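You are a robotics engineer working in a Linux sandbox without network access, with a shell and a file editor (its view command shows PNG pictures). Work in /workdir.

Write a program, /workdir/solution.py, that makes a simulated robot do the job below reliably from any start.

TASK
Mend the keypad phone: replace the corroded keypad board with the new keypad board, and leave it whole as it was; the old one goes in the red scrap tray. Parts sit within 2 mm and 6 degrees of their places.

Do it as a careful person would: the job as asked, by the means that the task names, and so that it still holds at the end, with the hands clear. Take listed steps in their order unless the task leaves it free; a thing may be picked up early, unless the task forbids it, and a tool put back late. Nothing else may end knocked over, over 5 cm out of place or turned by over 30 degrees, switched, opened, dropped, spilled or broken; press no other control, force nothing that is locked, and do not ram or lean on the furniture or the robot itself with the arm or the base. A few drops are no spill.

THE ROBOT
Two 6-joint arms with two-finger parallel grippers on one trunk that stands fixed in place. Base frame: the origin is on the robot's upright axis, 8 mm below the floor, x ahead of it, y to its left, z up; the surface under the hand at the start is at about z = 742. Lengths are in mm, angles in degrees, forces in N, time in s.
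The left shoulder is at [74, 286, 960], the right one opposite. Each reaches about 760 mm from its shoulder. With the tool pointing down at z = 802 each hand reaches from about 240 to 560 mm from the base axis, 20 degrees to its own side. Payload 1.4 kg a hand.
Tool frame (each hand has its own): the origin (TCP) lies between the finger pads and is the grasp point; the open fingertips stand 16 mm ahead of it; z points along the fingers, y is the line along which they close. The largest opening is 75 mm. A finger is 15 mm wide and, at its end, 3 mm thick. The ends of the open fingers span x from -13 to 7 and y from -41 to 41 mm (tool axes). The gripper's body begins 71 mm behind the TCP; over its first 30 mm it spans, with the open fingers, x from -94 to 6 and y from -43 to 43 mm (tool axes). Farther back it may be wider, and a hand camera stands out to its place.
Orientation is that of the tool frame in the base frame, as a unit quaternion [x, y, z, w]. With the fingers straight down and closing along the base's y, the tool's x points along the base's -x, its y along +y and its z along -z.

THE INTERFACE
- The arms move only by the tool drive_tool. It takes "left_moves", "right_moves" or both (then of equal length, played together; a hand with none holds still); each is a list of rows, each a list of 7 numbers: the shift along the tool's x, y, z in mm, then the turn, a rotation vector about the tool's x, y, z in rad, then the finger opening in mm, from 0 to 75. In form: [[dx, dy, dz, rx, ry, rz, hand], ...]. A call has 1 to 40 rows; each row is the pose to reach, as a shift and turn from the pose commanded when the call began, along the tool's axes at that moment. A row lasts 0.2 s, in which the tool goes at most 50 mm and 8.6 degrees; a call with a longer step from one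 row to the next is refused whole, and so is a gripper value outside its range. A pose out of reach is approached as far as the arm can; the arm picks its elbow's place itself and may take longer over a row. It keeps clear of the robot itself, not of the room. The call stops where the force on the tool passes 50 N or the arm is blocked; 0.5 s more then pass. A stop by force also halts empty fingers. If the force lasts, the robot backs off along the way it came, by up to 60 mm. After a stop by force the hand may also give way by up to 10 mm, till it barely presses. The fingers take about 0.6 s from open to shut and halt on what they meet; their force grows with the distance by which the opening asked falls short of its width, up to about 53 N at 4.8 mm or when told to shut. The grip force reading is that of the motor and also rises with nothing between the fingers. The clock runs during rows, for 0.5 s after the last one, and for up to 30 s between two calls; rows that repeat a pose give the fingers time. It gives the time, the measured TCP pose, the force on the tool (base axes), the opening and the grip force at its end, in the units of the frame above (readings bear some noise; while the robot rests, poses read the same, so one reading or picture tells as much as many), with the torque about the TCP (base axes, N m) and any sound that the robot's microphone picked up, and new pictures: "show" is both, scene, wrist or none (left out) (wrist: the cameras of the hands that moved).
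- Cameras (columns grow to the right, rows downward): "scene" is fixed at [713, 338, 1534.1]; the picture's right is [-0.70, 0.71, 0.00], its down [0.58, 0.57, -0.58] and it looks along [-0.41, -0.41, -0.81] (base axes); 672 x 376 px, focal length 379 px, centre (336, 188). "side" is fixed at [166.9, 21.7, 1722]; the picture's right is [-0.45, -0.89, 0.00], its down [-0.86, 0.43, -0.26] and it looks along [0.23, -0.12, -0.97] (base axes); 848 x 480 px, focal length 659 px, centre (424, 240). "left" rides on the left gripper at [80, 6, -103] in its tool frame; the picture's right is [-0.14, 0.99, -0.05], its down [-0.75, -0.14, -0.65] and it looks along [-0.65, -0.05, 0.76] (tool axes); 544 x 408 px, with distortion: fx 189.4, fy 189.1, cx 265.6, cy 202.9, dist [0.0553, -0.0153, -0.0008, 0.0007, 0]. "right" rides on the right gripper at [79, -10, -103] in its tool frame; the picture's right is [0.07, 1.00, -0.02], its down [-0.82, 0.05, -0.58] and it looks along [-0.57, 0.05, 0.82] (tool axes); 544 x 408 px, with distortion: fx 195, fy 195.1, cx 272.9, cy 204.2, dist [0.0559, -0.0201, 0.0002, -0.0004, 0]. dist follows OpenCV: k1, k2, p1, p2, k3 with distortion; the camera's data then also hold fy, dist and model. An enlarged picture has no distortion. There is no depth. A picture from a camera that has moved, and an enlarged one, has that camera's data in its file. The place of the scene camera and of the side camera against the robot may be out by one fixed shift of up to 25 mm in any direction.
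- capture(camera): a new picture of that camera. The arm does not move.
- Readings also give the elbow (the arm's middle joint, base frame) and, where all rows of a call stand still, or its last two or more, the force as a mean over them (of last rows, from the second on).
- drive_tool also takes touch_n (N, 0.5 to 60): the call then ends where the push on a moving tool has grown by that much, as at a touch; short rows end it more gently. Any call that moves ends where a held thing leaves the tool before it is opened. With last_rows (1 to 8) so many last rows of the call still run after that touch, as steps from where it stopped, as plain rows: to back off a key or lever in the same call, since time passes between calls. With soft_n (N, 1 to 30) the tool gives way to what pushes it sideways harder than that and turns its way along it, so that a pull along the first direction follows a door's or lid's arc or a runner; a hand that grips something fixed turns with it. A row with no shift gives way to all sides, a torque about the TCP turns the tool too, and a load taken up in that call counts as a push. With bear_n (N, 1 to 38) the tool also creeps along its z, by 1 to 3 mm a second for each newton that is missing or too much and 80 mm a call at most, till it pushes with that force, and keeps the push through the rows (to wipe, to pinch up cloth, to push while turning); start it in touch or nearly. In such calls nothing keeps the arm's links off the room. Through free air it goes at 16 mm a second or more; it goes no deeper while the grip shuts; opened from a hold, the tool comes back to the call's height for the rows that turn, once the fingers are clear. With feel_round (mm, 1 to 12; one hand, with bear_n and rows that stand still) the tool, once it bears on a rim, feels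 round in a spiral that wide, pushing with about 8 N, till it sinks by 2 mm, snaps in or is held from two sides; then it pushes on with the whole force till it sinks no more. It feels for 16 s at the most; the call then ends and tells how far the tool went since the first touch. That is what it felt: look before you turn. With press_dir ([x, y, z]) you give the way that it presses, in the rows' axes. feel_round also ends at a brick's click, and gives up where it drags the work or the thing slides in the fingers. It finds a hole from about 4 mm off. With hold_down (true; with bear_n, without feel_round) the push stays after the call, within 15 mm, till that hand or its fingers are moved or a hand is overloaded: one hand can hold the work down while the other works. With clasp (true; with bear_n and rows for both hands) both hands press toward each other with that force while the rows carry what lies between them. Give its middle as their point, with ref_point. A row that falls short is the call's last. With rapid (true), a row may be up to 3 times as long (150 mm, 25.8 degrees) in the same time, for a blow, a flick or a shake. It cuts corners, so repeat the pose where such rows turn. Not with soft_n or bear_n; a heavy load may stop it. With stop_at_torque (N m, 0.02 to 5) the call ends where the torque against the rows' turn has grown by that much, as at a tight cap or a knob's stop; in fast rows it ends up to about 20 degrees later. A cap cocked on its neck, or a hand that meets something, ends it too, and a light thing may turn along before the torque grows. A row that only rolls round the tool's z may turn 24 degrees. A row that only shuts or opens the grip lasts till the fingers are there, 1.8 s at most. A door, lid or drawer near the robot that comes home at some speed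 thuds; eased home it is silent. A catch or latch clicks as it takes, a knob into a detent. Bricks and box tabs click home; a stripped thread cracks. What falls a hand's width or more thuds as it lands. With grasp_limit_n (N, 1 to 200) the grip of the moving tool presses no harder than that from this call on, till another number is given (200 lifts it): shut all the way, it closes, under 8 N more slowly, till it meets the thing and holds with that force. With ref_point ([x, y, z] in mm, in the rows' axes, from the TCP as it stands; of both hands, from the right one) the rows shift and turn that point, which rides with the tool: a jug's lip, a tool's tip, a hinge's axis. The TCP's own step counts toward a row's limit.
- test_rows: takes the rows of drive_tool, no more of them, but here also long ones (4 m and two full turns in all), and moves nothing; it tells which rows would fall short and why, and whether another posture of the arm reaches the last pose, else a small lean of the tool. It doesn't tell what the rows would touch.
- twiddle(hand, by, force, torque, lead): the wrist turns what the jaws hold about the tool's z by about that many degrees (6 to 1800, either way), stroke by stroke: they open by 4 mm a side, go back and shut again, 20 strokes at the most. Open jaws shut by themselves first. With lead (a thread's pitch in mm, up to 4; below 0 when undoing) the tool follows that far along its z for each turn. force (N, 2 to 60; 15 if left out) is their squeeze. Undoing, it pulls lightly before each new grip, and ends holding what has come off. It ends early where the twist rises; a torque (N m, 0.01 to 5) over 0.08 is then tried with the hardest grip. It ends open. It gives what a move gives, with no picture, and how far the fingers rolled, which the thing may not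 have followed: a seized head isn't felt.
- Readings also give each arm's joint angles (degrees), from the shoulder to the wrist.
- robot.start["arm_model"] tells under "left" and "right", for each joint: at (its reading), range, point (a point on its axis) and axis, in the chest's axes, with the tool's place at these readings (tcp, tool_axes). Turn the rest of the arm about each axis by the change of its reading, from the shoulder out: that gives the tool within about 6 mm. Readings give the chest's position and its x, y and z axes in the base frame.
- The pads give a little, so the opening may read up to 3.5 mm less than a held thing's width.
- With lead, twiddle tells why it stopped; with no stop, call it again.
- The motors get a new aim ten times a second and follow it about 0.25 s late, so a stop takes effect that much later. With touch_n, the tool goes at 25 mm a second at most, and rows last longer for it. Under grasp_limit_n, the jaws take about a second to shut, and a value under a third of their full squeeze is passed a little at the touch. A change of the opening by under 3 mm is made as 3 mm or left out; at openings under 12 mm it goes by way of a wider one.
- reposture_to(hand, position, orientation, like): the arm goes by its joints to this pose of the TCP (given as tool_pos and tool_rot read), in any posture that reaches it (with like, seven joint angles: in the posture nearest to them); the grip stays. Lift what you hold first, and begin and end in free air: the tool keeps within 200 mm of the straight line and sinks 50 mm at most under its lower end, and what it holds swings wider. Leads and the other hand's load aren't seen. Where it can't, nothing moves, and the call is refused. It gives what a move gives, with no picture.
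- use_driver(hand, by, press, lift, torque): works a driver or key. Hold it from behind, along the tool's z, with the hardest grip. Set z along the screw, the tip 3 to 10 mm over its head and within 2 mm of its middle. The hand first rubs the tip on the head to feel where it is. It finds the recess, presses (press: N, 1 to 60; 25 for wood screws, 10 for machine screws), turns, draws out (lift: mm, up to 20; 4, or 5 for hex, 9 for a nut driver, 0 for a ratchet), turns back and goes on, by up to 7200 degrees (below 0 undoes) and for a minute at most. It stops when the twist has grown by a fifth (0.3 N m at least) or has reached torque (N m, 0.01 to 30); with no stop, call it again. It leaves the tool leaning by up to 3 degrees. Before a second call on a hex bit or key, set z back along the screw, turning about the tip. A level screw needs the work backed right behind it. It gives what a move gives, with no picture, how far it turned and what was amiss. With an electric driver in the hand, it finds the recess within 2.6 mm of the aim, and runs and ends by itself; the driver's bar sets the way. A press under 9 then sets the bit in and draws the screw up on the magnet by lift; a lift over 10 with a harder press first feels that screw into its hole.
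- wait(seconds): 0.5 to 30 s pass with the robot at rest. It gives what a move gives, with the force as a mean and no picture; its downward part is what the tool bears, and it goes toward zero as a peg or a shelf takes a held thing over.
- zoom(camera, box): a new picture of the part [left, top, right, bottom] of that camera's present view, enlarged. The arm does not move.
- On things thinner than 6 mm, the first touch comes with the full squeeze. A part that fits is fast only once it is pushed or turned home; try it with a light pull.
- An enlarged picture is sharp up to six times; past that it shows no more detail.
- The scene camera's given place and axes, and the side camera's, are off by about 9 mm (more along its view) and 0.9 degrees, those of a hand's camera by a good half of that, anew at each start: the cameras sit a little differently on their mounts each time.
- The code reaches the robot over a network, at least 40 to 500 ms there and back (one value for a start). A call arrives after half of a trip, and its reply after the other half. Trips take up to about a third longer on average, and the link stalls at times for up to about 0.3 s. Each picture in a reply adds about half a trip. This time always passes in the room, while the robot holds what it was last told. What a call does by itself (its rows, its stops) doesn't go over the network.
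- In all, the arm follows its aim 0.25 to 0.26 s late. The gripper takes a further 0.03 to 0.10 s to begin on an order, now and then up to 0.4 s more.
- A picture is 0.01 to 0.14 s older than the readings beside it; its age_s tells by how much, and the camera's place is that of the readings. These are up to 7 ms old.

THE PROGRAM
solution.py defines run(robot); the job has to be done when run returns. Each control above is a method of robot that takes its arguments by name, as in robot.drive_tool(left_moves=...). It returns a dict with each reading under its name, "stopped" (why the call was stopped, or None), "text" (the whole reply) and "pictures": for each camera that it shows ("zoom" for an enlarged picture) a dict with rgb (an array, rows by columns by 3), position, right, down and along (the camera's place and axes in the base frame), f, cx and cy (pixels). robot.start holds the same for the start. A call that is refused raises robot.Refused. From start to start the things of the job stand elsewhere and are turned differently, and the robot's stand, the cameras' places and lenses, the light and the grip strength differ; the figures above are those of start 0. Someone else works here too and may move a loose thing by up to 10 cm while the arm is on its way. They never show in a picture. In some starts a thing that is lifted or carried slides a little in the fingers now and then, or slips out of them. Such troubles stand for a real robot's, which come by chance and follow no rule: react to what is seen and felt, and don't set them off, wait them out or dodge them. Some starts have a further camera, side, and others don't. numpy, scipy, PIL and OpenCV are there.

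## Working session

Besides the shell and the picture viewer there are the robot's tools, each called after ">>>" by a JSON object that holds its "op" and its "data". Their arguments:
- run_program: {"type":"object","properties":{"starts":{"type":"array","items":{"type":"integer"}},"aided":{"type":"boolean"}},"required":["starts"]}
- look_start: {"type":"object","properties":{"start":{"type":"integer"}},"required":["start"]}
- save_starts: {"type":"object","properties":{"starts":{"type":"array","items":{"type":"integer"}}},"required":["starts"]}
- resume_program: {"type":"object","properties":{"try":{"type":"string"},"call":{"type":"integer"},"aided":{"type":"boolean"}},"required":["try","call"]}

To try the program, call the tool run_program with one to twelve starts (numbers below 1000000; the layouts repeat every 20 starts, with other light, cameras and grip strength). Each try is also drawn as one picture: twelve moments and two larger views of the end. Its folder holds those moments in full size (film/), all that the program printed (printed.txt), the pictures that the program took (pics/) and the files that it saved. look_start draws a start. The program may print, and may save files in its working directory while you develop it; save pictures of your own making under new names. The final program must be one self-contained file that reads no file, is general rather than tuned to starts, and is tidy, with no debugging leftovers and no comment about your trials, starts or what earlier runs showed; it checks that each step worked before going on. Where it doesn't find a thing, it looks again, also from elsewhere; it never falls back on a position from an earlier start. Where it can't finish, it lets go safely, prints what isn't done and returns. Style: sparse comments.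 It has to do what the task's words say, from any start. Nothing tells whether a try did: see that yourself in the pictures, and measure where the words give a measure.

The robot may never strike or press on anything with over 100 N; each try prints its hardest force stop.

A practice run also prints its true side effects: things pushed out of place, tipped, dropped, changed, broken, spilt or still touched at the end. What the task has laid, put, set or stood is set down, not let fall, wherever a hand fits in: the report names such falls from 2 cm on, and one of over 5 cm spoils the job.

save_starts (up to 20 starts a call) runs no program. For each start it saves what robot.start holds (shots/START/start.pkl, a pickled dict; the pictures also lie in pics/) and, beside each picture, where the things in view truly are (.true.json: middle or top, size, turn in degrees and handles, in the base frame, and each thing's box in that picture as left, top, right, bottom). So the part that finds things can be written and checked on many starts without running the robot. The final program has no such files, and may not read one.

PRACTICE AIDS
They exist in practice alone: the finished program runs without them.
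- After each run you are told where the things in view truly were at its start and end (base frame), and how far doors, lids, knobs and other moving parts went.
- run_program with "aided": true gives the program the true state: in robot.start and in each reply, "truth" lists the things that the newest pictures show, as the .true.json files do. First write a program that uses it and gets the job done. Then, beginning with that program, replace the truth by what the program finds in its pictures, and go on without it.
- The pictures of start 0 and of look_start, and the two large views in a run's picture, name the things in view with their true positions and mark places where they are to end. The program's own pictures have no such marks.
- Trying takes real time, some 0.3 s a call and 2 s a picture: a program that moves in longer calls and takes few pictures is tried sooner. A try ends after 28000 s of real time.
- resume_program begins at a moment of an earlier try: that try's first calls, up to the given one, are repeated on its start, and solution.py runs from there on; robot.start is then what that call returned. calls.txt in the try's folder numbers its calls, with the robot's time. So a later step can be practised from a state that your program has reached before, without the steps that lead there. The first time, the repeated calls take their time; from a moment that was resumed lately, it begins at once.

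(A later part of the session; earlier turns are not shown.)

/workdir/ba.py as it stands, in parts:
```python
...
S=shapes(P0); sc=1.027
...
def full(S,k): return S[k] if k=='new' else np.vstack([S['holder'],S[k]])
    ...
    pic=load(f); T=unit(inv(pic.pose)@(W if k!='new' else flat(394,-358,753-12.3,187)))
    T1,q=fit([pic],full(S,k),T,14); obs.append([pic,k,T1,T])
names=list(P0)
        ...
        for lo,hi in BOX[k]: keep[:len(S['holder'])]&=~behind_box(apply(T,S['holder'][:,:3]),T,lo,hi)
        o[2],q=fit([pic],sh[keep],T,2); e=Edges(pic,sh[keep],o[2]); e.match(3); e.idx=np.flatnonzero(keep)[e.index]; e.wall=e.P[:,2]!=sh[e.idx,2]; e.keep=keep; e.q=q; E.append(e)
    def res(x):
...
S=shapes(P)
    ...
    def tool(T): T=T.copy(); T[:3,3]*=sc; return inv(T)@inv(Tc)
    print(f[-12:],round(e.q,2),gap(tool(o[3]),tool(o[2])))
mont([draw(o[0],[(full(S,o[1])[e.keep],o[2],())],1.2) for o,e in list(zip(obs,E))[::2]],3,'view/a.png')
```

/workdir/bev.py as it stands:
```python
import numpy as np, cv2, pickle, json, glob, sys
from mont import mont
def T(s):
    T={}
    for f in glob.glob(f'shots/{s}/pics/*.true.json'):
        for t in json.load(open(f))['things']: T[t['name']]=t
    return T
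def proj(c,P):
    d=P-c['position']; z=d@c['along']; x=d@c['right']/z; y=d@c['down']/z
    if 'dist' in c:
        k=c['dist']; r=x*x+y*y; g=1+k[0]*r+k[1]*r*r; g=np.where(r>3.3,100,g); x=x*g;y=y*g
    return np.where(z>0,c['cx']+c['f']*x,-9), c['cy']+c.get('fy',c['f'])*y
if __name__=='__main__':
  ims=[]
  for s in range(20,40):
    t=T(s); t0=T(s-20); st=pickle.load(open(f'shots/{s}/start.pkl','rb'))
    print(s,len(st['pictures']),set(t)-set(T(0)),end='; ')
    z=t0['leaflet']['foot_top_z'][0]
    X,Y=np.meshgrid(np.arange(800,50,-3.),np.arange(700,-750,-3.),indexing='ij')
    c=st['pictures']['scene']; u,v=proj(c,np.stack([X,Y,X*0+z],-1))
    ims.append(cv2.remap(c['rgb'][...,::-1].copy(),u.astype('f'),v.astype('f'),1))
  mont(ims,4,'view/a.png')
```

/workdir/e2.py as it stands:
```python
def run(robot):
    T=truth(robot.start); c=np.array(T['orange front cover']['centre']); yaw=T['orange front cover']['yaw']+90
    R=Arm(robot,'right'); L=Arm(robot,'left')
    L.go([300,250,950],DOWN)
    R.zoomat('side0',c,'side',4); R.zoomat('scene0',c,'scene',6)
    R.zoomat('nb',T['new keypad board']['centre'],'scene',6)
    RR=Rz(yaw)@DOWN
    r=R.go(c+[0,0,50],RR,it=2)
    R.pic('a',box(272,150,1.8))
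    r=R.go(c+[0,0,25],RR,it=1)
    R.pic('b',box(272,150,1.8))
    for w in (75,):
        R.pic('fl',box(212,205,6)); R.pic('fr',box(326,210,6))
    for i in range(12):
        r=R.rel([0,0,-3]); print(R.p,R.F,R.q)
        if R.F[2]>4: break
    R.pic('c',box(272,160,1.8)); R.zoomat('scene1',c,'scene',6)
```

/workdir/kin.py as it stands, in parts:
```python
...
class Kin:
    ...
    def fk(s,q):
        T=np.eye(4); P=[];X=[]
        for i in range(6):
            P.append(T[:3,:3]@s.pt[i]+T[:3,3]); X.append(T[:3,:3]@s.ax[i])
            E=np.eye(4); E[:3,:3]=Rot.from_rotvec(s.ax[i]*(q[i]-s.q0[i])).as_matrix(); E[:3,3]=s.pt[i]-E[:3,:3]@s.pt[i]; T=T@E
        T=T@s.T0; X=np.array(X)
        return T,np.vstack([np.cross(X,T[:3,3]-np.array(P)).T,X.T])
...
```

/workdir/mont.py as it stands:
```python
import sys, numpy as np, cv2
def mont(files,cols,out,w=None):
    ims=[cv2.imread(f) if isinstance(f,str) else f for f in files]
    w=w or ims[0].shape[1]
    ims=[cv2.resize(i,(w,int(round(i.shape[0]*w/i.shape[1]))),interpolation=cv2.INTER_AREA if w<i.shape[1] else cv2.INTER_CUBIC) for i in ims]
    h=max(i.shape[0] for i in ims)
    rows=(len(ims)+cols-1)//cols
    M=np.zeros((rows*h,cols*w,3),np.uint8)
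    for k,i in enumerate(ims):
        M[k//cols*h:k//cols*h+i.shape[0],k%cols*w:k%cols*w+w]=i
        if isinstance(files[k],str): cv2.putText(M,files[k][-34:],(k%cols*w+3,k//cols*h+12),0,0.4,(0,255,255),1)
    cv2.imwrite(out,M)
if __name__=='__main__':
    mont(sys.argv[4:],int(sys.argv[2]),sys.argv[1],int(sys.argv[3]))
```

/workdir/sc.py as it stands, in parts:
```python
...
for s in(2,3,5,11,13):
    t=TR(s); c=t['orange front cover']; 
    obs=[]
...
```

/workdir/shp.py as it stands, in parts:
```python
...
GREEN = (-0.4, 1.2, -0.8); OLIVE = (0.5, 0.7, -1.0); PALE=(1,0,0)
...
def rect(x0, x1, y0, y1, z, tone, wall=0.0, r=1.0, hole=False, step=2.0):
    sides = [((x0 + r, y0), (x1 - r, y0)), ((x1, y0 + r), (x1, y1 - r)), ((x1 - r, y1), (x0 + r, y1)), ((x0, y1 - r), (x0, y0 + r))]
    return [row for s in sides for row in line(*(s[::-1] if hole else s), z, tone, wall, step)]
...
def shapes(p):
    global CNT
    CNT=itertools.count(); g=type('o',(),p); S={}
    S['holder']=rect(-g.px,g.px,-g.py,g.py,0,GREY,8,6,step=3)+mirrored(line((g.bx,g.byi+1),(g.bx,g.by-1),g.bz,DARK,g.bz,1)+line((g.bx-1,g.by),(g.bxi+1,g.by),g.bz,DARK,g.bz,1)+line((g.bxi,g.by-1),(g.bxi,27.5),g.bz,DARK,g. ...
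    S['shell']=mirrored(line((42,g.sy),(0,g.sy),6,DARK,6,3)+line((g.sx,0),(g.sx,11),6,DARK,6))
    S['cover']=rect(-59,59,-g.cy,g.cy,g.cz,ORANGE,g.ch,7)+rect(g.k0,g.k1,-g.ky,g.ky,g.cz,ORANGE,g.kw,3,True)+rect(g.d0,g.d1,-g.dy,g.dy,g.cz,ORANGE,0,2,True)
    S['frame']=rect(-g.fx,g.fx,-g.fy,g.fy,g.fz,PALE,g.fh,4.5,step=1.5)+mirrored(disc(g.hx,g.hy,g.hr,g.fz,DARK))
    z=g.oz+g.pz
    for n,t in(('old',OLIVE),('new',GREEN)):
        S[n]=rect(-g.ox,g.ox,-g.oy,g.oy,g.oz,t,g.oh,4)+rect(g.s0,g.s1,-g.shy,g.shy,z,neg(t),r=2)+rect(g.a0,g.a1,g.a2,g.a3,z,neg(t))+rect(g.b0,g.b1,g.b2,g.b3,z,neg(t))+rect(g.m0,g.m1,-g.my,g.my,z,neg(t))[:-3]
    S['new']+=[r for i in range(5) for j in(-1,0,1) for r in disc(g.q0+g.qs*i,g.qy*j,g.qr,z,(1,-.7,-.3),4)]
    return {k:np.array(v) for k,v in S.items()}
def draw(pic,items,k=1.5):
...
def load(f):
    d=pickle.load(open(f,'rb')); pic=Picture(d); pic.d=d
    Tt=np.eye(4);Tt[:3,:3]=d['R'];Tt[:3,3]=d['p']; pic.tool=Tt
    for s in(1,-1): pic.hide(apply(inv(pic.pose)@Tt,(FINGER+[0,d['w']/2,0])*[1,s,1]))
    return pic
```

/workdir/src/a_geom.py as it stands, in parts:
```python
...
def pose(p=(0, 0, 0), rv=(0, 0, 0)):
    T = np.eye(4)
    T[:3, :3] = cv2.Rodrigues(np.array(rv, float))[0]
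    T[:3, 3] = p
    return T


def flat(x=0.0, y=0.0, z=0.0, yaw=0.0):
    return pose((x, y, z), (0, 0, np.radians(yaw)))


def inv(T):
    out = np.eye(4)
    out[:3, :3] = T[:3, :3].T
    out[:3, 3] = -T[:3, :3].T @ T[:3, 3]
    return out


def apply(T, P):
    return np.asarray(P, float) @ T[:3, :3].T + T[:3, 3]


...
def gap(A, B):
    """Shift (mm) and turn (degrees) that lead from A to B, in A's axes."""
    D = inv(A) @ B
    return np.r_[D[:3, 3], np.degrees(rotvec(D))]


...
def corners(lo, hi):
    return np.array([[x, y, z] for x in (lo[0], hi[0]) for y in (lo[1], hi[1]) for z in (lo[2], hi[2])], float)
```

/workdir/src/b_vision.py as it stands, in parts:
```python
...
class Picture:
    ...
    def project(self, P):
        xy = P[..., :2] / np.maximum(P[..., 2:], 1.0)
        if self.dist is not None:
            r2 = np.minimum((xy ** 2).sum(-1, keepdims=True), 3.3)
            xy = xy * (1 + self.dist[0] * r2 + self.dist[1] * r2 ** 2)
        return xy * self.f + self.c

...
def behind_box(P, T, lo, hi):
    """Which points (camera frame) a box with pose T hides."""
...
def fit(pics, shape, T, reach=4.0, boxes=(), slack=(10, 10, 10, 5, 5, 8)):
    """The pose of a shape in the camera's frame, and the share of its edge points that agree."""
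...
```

View /workdir/view/a.png

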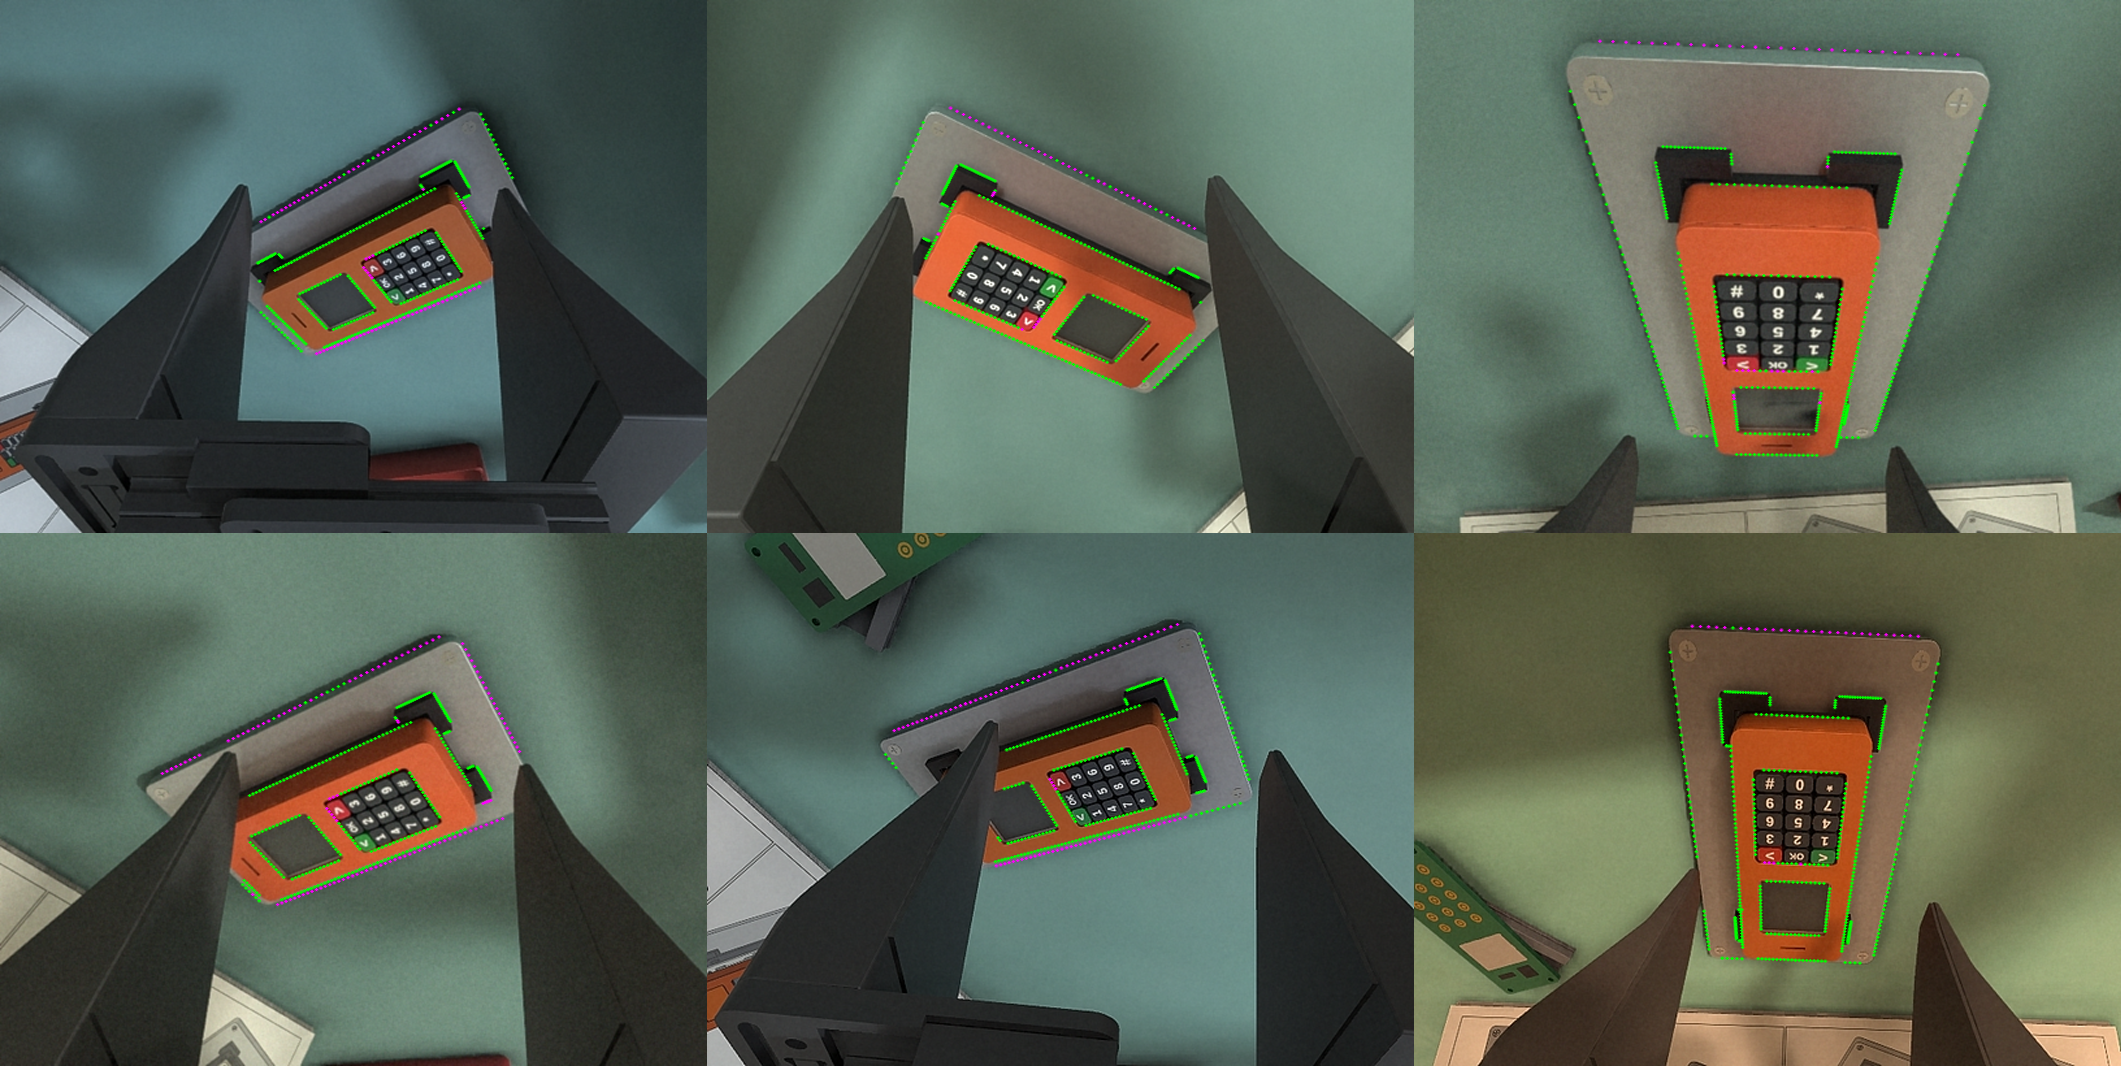

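```bash
cd /workdir && sed -i 's/0,GREY,8,6,step=3/0,GREY,0,6,step=3/' shp.py && python3 ba.py | head -30; ls runs/012_start0 runs/011_start2 | head -30; python3 - <<'EOF'
import pickle,glob,numpy as np
from kin import *
st=pickle.load(open('shots/0/start.pkl','rb')); print(st['arm_model']['right'])
for f in glob.glob('runs/01[12]_start*/*og*.pkl'):
    s=int(f.split('start')[1].split('/')[0]); st=pickle.load(open(f'shots/{s}/start.pkl','rb')); K=Kin(st,'right'); L=pickle.load(open(f,'rb'))
    tau=np.array([K.fk(l['qm'])[1].T@np.r_[np.array(l['F'])/1000,l['M']] for l in L]); d=np.array([l['qm']-l['qc'] for l in L])
    print(f,len(L),[tuple(np.round([np.polyfit(d[:,j],tau[:,j],1)[0],np.corrcoef(d[:,j],tau[:,j])[0,1]],2).tolist()) for j in range(6)])
EOF
```

```text
0.1186128411734726
0.09770142765898791
0.07818297901204024
{'px': 85.14, 'py': 50.22, 'bx': 65.02, 'by': 32.13, 'bxi': 45.82, 'byi': 12.97, 'bz': 5.07, 'sy': 25.97, 'sx': 58.88, 'cz': 24.67, 'ch': 17.98, 'cy': 26.03, 'k0': -44.16, 'k1': -2.39, 'ky': 17.98, 'kw': -0.18, 'd0': 7.74, 'd1': 40.53, 'dy': 16.19, 'fx': 56.39, 'fy': 22.35, 'fz': 15.44, 'fh': 3.09, 'hx': 50.91, 'hy': 16.31, 'hr': 1.59, 'ox': 54.18, 'oy': 21.32, 'oz': 12.19, 'oh': 3.23, 's0': 7.58, 's1': 31.01, 'shy': 15.58, 'a0': 34.75, 'a1': 44.49, 'a2': 2.89, 'a3': 12.62, 'b0': 36.68, 'b1': 40.62, 'b2': -13.59, 'b3': -1.92, 'm0': -53.86, 'm1': -47.81, 'my': 4.45, 'q0': -40.63, 'qs': 8.69, 'qy': 11.61, 'qr': 2.96, 'pz': 0.15}
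start0/a.pkl 0.93 [-0.65  9.76  9.33 -3.22 -3.31  2.77]
start0/b.pkl 0.95 [-1.18  9.52  8.95 -3.15 -3.31  2.88]
start0/c.pkl 0.96 [-1.4   9.66  8.78 -3.18 -3.2   2.77]
start0/g.pkl 0.96 [-1.3  10.08  9.04 -3.28 -3.26  2.73]
rt0/d1_0.pkl 0.95 [-0.69 10.17 10.12 -3.23 -3.48  2.75]
/frame_a.pkl 0.92 [-0.9  10.45  9.27 -3.08 -3.42  2.72]
/frame_b.pkl 0.24 [ 5.98 14.83 -4.65  1.64 -2.68  2.34]
/frame_c.pkl 0.86 [-5.7  11.72 11.85  1.9  -3.58  2.82]
/frame_d.pkl 0.53 [-0.5  10.97 -3.89  2.67  0.16  2.18]
art0/fg0.pkl 0.38 [-0.68  8.32  1.37 -0.15 -0.96  2.04]
/board_a.pkl 0.96 [-0.1  11.44  9.3  -3.12 -3.19  2.94]
/board_b.pkl 0.97 [-0.24 10.64  9.36 -2.94 -3.52  2.61]
/board_c.pkl 0.96 [-5.81 11.7  11.9   2.15 -3.55  2.88]
/board_d.pkl 0.91 [-5.5   8.99  9.64  3.28 -2.94  2.64]
art0/bg0.pkl 0.96 [-1.53  9.77  9.24 -3.15 -3.19  2.77]
/shell_a.pkl 0.99 [ 0.07 11.81  9.77 -3.03 -3.25  2.64]
shell_a2.pkl 0.96 [-0.55 11.45  8.86 -3.11 -3.24  2.57]
/shell_b.pkl 0.98 [-0.11 11.04  9.57 -2.94 -3.47  2.6 ]
/shell_c.pkl 0.98 [-5.34 11.81 11.71  2.12 -3.54  2.88]
/shell_d.pkl 0.93 [-7.59 11.51 10.42  2.98 -3.26  2.6 ]
rt0/nb_a.pkl 0.91 [-4.69  3.01  9.06 -0.14 -4.95  2.74]
rt0/nb_b.pkl 0.95 [-3.96  2.16  8.86 -0.02 -4.95  2.83]
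rt0/nb_c.pkl 0.97 [ 0.9   6.14  7.09  5.01 -0.28  2.81]
rt0/nb_d.pkl 0.94 [-10.17   9.18   5.55  -4.89  -0.38   2.55]
runs/011_start2:
calls.txt
d0_0.pkl
d0_0.png
d0_1.pkl
d0_1.png
d0_2.pkl
d0_2.png
d0_3.pkl
d0_3.png
d0_4.pkl
d0_4.png
d0_5.pkl
d0_5.png
d0_6.pkl
d0_6.png
d0_7.pkl
d0_7.png
d1_0.pkl
d1_0.png
d1_1.pkl
d1_1.png
d1_2.pkl
d1_2.png
d1_3.pkl
d1_3.png
d1_4.pkl
d1_4.png
d1_5.pkl
d1_5.png
{'at': [7.27, 1.76, 0.0, 107.89, 71.31, 89.34, 7.11], 'range': [[-148.0, 173.0], [-88.0, 118.0], [0.0, 0.0], [2.0, 175.0], [-88.0, 88.0], [2.0, 178.0], [-118.0, 118.0]], 'point': [[60.0, -300.0, -40.9], [79.8, -297.4, 0.0], [79.8, -297.4, 0.0], [87.9, -296.4, 263.9], [336.8, -264.7, 238.0], [374.7, -259.9, 163.4], [334.9, -264.5, 128.7]], 'axis': [[0.0, 0.0, 1.0], [-0.1265, 0.992, 0.0], [0.0, 0.0, 0.0], [-0.1265, 0.992, 0.0], [-0.1265, 0.992, 0.0], [-0.9918, -0.1265, 0.0167], [-0.018, 0.0093, -0.9998]], 'slides': [False, False, False, False, False, False, False], 'tcp': [288.5, -263.4, -1.4], 'tool_axes': [[-0.9998, -0.0028, 0.018], [-0.0026, 1.0, 0.0093], [-0.018, 0.0093, -0.9998]]}
runs/011_start4/log.pkl 84 [(5.45, 0.13), (-2.66, -0.12), (51.61, 0.71), (-36.72, -0.53), (-0.76, -0.05), (6.87, 0.68)]
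runs/011_start0/log.pkl 84 [(3.33, 0.07), (-8.02, -0.3), (54.09, 0.68), (-22.44, -0.2), (0.23, 0.02), (8.78, 0.75)]
runs/012_start0/log.pkl 57 [(16.07, 0.1), (-16.27, -0.23), (36.78, 0.31), (50.1, 0.35), (1.75, 0.04), (4.46, 0.2)]
runs/011_start2/log.pkl 84 [(14.67, 0.26), (-11.68, -0.41), (59.35, 0.72), (-9.22, -0.09), (-3.35, -0.22), (9.14, 0.78)]
runs/012_start8/log.pkl 57 [(-1.42, -0.01), (15.68, 0.19), (-10.96, -0.08), (25.98, 0.28), (4.78, 0.1), (2.84, 0.11)]
```

```bash
cd /workdir && cat > lay.py <<'EOF'
from bev import *
ims=[]
for s in range(20):
    t={**T(s+20),**T(s)}; im=np.full((270,400,3),255,np.uint8)
    px=lambda p:(int(200-p[1]/3.2),int(270-p[0]/3.2))
    for n,c in(('orange front cover',(0,128,255)),('narrow board rest',(90,90,90)),('new keypad board',(0,160,0)),('red scrap tray',(0,0,255)),('leaflet',(200,0,0))):
        o=t[n]; b=cv2.boxPoints((o['centre'][:2],o['size'][:2],o['yaw'])); cv2.polylines(im,[np.array([px(p) for p in b])],True,c,1,cv2.LINE_AA)
        if n.startswith('new'): a=np.radians(o['yaw']+90); cv2.circle(im,px(np.array(o['centre'][:2])+45*np.array([np.cos(a),np.sin(a)])),3,c,-1)
        if n.startswith('or'): b=cv2.boxPoints((o['centre'][:2],(100,170),o['yaw'])); cv2.polylines(im,[np.array([px(p) for p in b])],True,(150,150,150),1)
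    for y in(300,-300): cv2.circle(im,px((60,y)),3,0,-1); cv2.circle(im,px((60,y)),int(480/3.2),(200,200,200),1)
    cv2.putText(im,str(s),(5,20),0,.6,0); cv2.rectangle(im,(0,0),(399,269),0); ims.append(im)
print(t['leaflet'])
mont(ims,4,'view/a.png')
EOF
python3 lay.py
```

```text
{'name': 'leaflet', 'centre': [635.0, -102.0, 856.0], 'size': [393.0, 180.0, 248.0], 'yaw': -100.0, 'tilt': 0, 'foot_top_z': [731.0, 980.0], 'box': [10, 240, 281, 433]}
```

View /workdir/view/a.png

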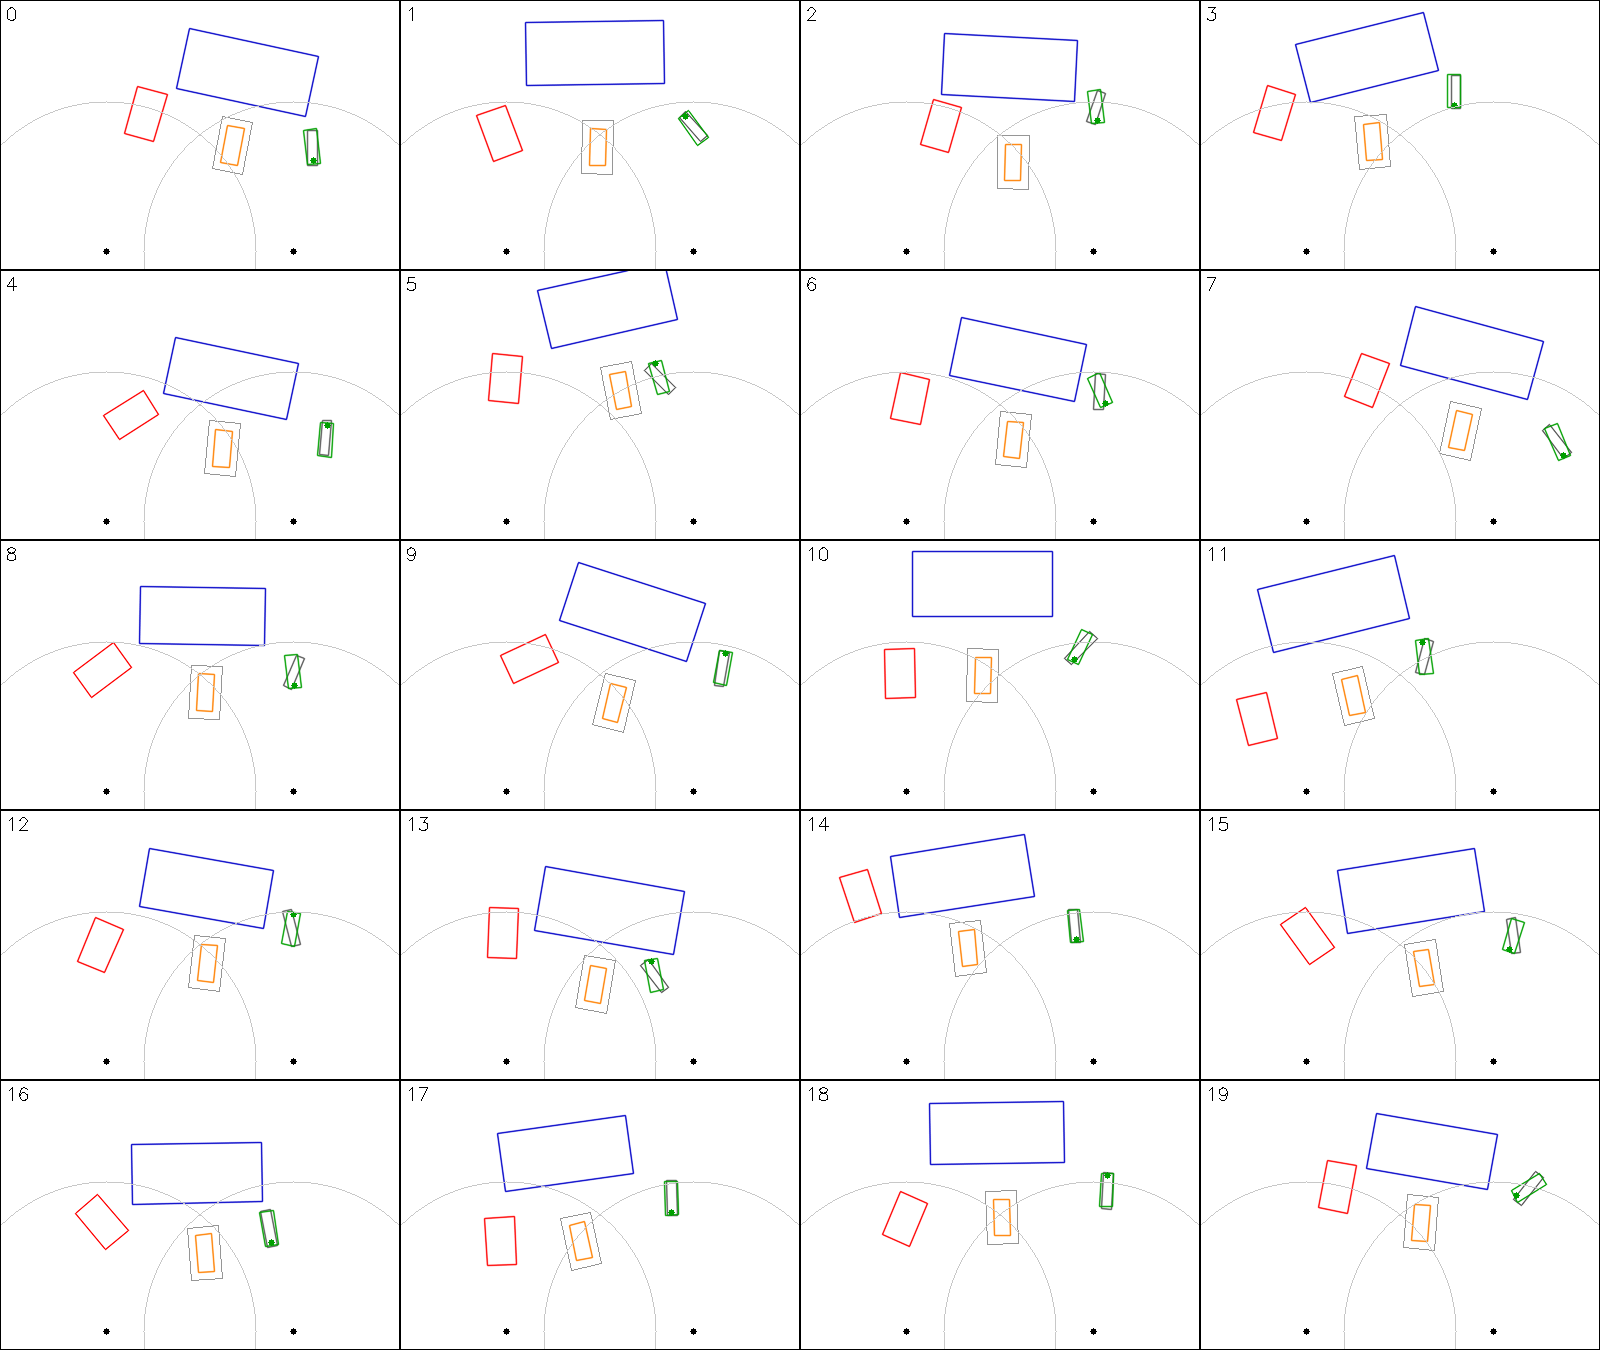

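```bash
cd /workdir
cat > fr.py <<'EOF'
from shp import *
P=pickle.load(open('P.pkl','rb')); S=shapes(P); sc=1.027
W=flat(398,-104,750.7,-11); ims=[]; out=[]
for n,ref in zip('frame_a frame_b frame_c frame_d fg0'.split(),([-0.9,10.45,9.27,-3.08,-3.42,2.72],[-0.24,10.64,9.36,-2.94,-3.52,2.61],[-5.7,11.72,11.85,1.9,-3.58,2.82],[-5.5,8.99,9.64,3.28,-2.94,2.64],[-1.53,9.77,9.24,-3.15,-3.19,2.77])):
    pic=load(f'runs/008_start0/{n}.pkl'); Tc=inv(pic.tool)@pic.pose
    T=inv(pic.tool@pose(ref[:3],np.radians(ref[3:]))@Tc)@W; T[:3,3]/=sc
    T,q=fit([pic],np.vstack([S['holder'],S['shell']]),T,3,[(T,(-57,-23,8),(57,23,16)),(T,(-45,-19,8),(55,19,24))])
    Tf,qf=fit([pic],S['frame'],T,2); print(n,q,qf,gap(T,Tf)); out.append((f'runs/008_start0/{n}.pkl',T))
    im=draw(pic,[(S['frame'],T,())],3); uv=pic.project(apply(T,corners((-66,-33,0),(66,33,24))))*3; a=np.maximum(uv.min(0),0).astype(int); b=uv.max(0).astype(int)
    im=im[a[1]:b[1],a[0]:b[0]]; ims.append(cv2.resize(im,None,fx=800/im.shape[0],fy=800/im.shape[0]))
pickle.dump(out,open('frameT.pkl','wb'))
cv2.imwrite('view/a.png',np.hstack([ims[i] for i in(0,1,3)]))
EOF
python3 fr.py
```

```text
frame_a 0.9836065573770492 0.8108108108108109 [-0.31 -0.03  0.38  0.08  0.25 -0.01]
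frame_b 0.9206349206349206 0.631578947368421 [-0.56 -0.06  0.35 -0.03 -0.26 -0.02]
frame_c 0.9807692307692307 0.7288135593220338 [-0.31  0.19  0.04  0.64  0.01 -0.02]
frame_d 0.75 0.6206896551724138 [-1.77 -2.59  4.18  2.86  0.42  0.56]
fg0 0.9770114942528736 0.8243243243243243 [-0.05 -0.05  0.26  0.03 -0.21 -0.04]
```

View /workdir/view/a.png

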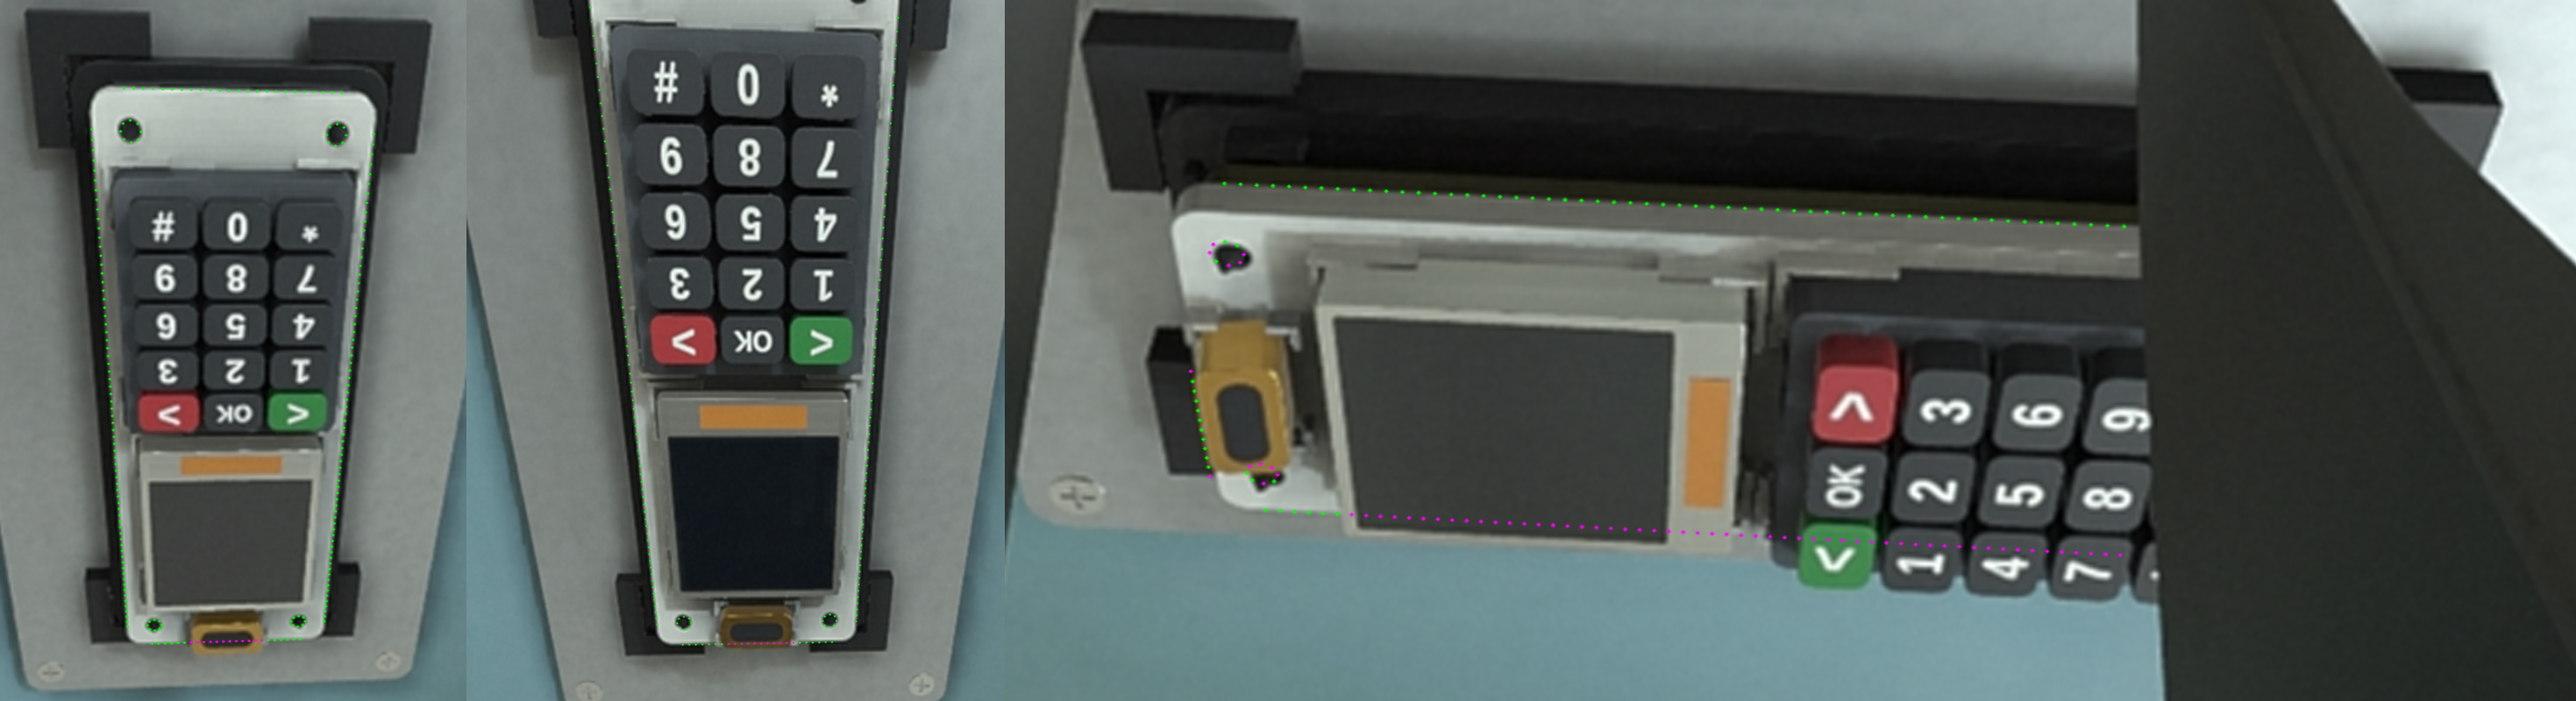

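```bash
cd /workdir && python3 - <<'EOF'
s=open('shp.py').read()
s=s.replace("pz=.2)","pz=.2,\n fx0=56.4,r0=-10.5,r1=-3.5,r2=6.3,r3=16.7,rz=25,u0=-45.3,u1=-1,uy=19.5,uz=21.5,e0=9.8,e1=40.8,ey=16,ez=21.5,t0=4.5,t1=8.4,ty=9.7,g0=46.3,g1=54.3,gy=8,gz=21.5,i0=48.3,i1=52.3,iy=5.5)")
s=s.replace("rect(-g.fx,g.fx,","rect(-g.fx0,g.fx,")
s=s.replace("    z=g.oz+g.pz\n","""    S['frame']+=rect(g.r0,g.r1,g.r2,g.r3,g.rz,GREEN,0,1.5)[1:]+rect(g.r0,g.r1,-g.r3,-g.r2,g.rz,ORANGE,0,1.5)+rect(g.u0,g.u1,-g.uy,g.uy,g.uz,DARK,g.uz-g.fz,10)+rect(g.e0,g.e1,-g.ey,g.ey,g.ez,DARK)+rect(g.t0,g.t1,-g.ty,g.ty,g.ez,ORANGE)+rect(g.g0,g.g1,-g.gy,g.gy,g.gz,(.7,0,-.8),4,2.5,step=1)+rect(g.i0,g.i1,-g.iy,g.iy,g.gz,(-.7,0,.6),0,1.5,step=1)
    z=g.oz+g.pz
""")
open('shp.py','w').write(s)
s=open('ba.py').read()
s=s.replace("T1,q=fit([pic],full(S,k),T,14);","T1=dict(pickle.load(open('frameT.pkl','rb')))[f] if k=='frame' else fit([pic],full(S,k),T,14)[0];")
s=s.replace("        o[2],q=fit","        if k=='frame':\n            for lo,hi in(((-45,-19.5,16),(-1,19.5,22)),((3,-17.5,16),(42,17.5,21.5)),((46,-8.5,16),(54.5,8.5,21.5))): keep&=~(behind_box(apply(T,sh[:,:3]),T,lo,hi)&(sh[:,2]<17))\n        o[2],q=fit")
s=s.replace("list(zip(obs,E))[::2]","list(zip(obs,E))[5:10]")
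open('ba.py','w').write(s)
EOF
python3 ba.py | head -14
```

```text
0.13819373012702288
0.08043311563972123
0.07513909182816544
{'px': 85.15, 'py': 50.22, 'bx': 65.02, 'by': 32.14, 'bxi': 45.84, 'byi': 12.98, 'bz': 5.09, 'sy': 25.98, 'sx': 58.89, 'cz': 24.68, 'ch': 17.98, 'cy': 26.03, 'k0': -44.15, 'k1': -2.46, 'ky': 17.96, 'kw': -0.3, 'd0': 7.74, 'd1': 40.54, 'dy': 16.18, 'fx': 55.99, 'fy': 22.36, 'fz': 15.73, 'fh': 3.42, 'hx': 50.99, 'hy': 16.44, 'hr': 1.65, 'ox': 54.18, 'oy': 21.32, 'oz': 12.2, 'oh': 3.23, 's0': 7.58, 's1': 31.01, 'shy': 15.58, 'a0': 34.75, 'a1': 44.49, 'a2': 2.89, 'a3': 12.62, 'b0': 36.68, 'b1': 40.63, 'b2': -13.6, 'b3': -1.92, 'm0': -53.87, 'm1': -47.82, 'my': 4.45, 'q0': -40.63, 'qs': 8.7, 'qy': 11.61, 'qr': 2.96, 'pz': 0.16, 'fx0': 56.47, 'r0': -10.72, 'r1': -3.56, 'r2': 6.26, 'r3': 16.89, 'rz': 25.46, 'u0': -45.55, 'u1': -0.8, 'uy': 19.24, 'uz': 22.37, 'e0': 9.34, 'e1': 40.25, 'ey': 15.91, 'ez': 21.88, 't0': 3.98, 't1': 7.87, 'ty': 9.7, 'g0': 45.74, 'g1': 54.05, 'gy': 8.05, 'gz': 22.1, 'i0': 47.76, 'i1': 52.25, 'iy': 5.79}
start0/a.pkl 0.93 [-0.31  9.76  8.14 -3.22 -3.11  2.76]
start0/b.pkl 0.94 [-0.85  9.55  7.95 -3.19 -3.1   2.85]
start0/c.pkl 0.97 [-0.95  9.68  7.87 -3.19 -3.09  2.76]
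start0/g.pkl 0.96 [-0.82 10.07  8.09 -3.22 -3.08  2.73]
rt0/d1_0.pkl 0.96 [-0.3  10.13  8.88 -3.2  -3.26  2.74]
/frame_a.pkl 0.96 [-0.35 10.41  7.66 -3.07 -3.33  2.72]
/frame_b.pkl 0.92 [-0.36 11.05  8.26 -2.92 -3.25  2.6 ]
/frame_c.pkl 0.93 [-5.06 11.84 10.66  1.95 -3.6   2.85]
/frame_d.pkl 0.88 [-5.21  9.14  8.46  3.27 -2.69  2.78]
art0/fg0.pkl 0.91 [-1.08  9.64  8.06 -3.04 -3.09  2.83]
```

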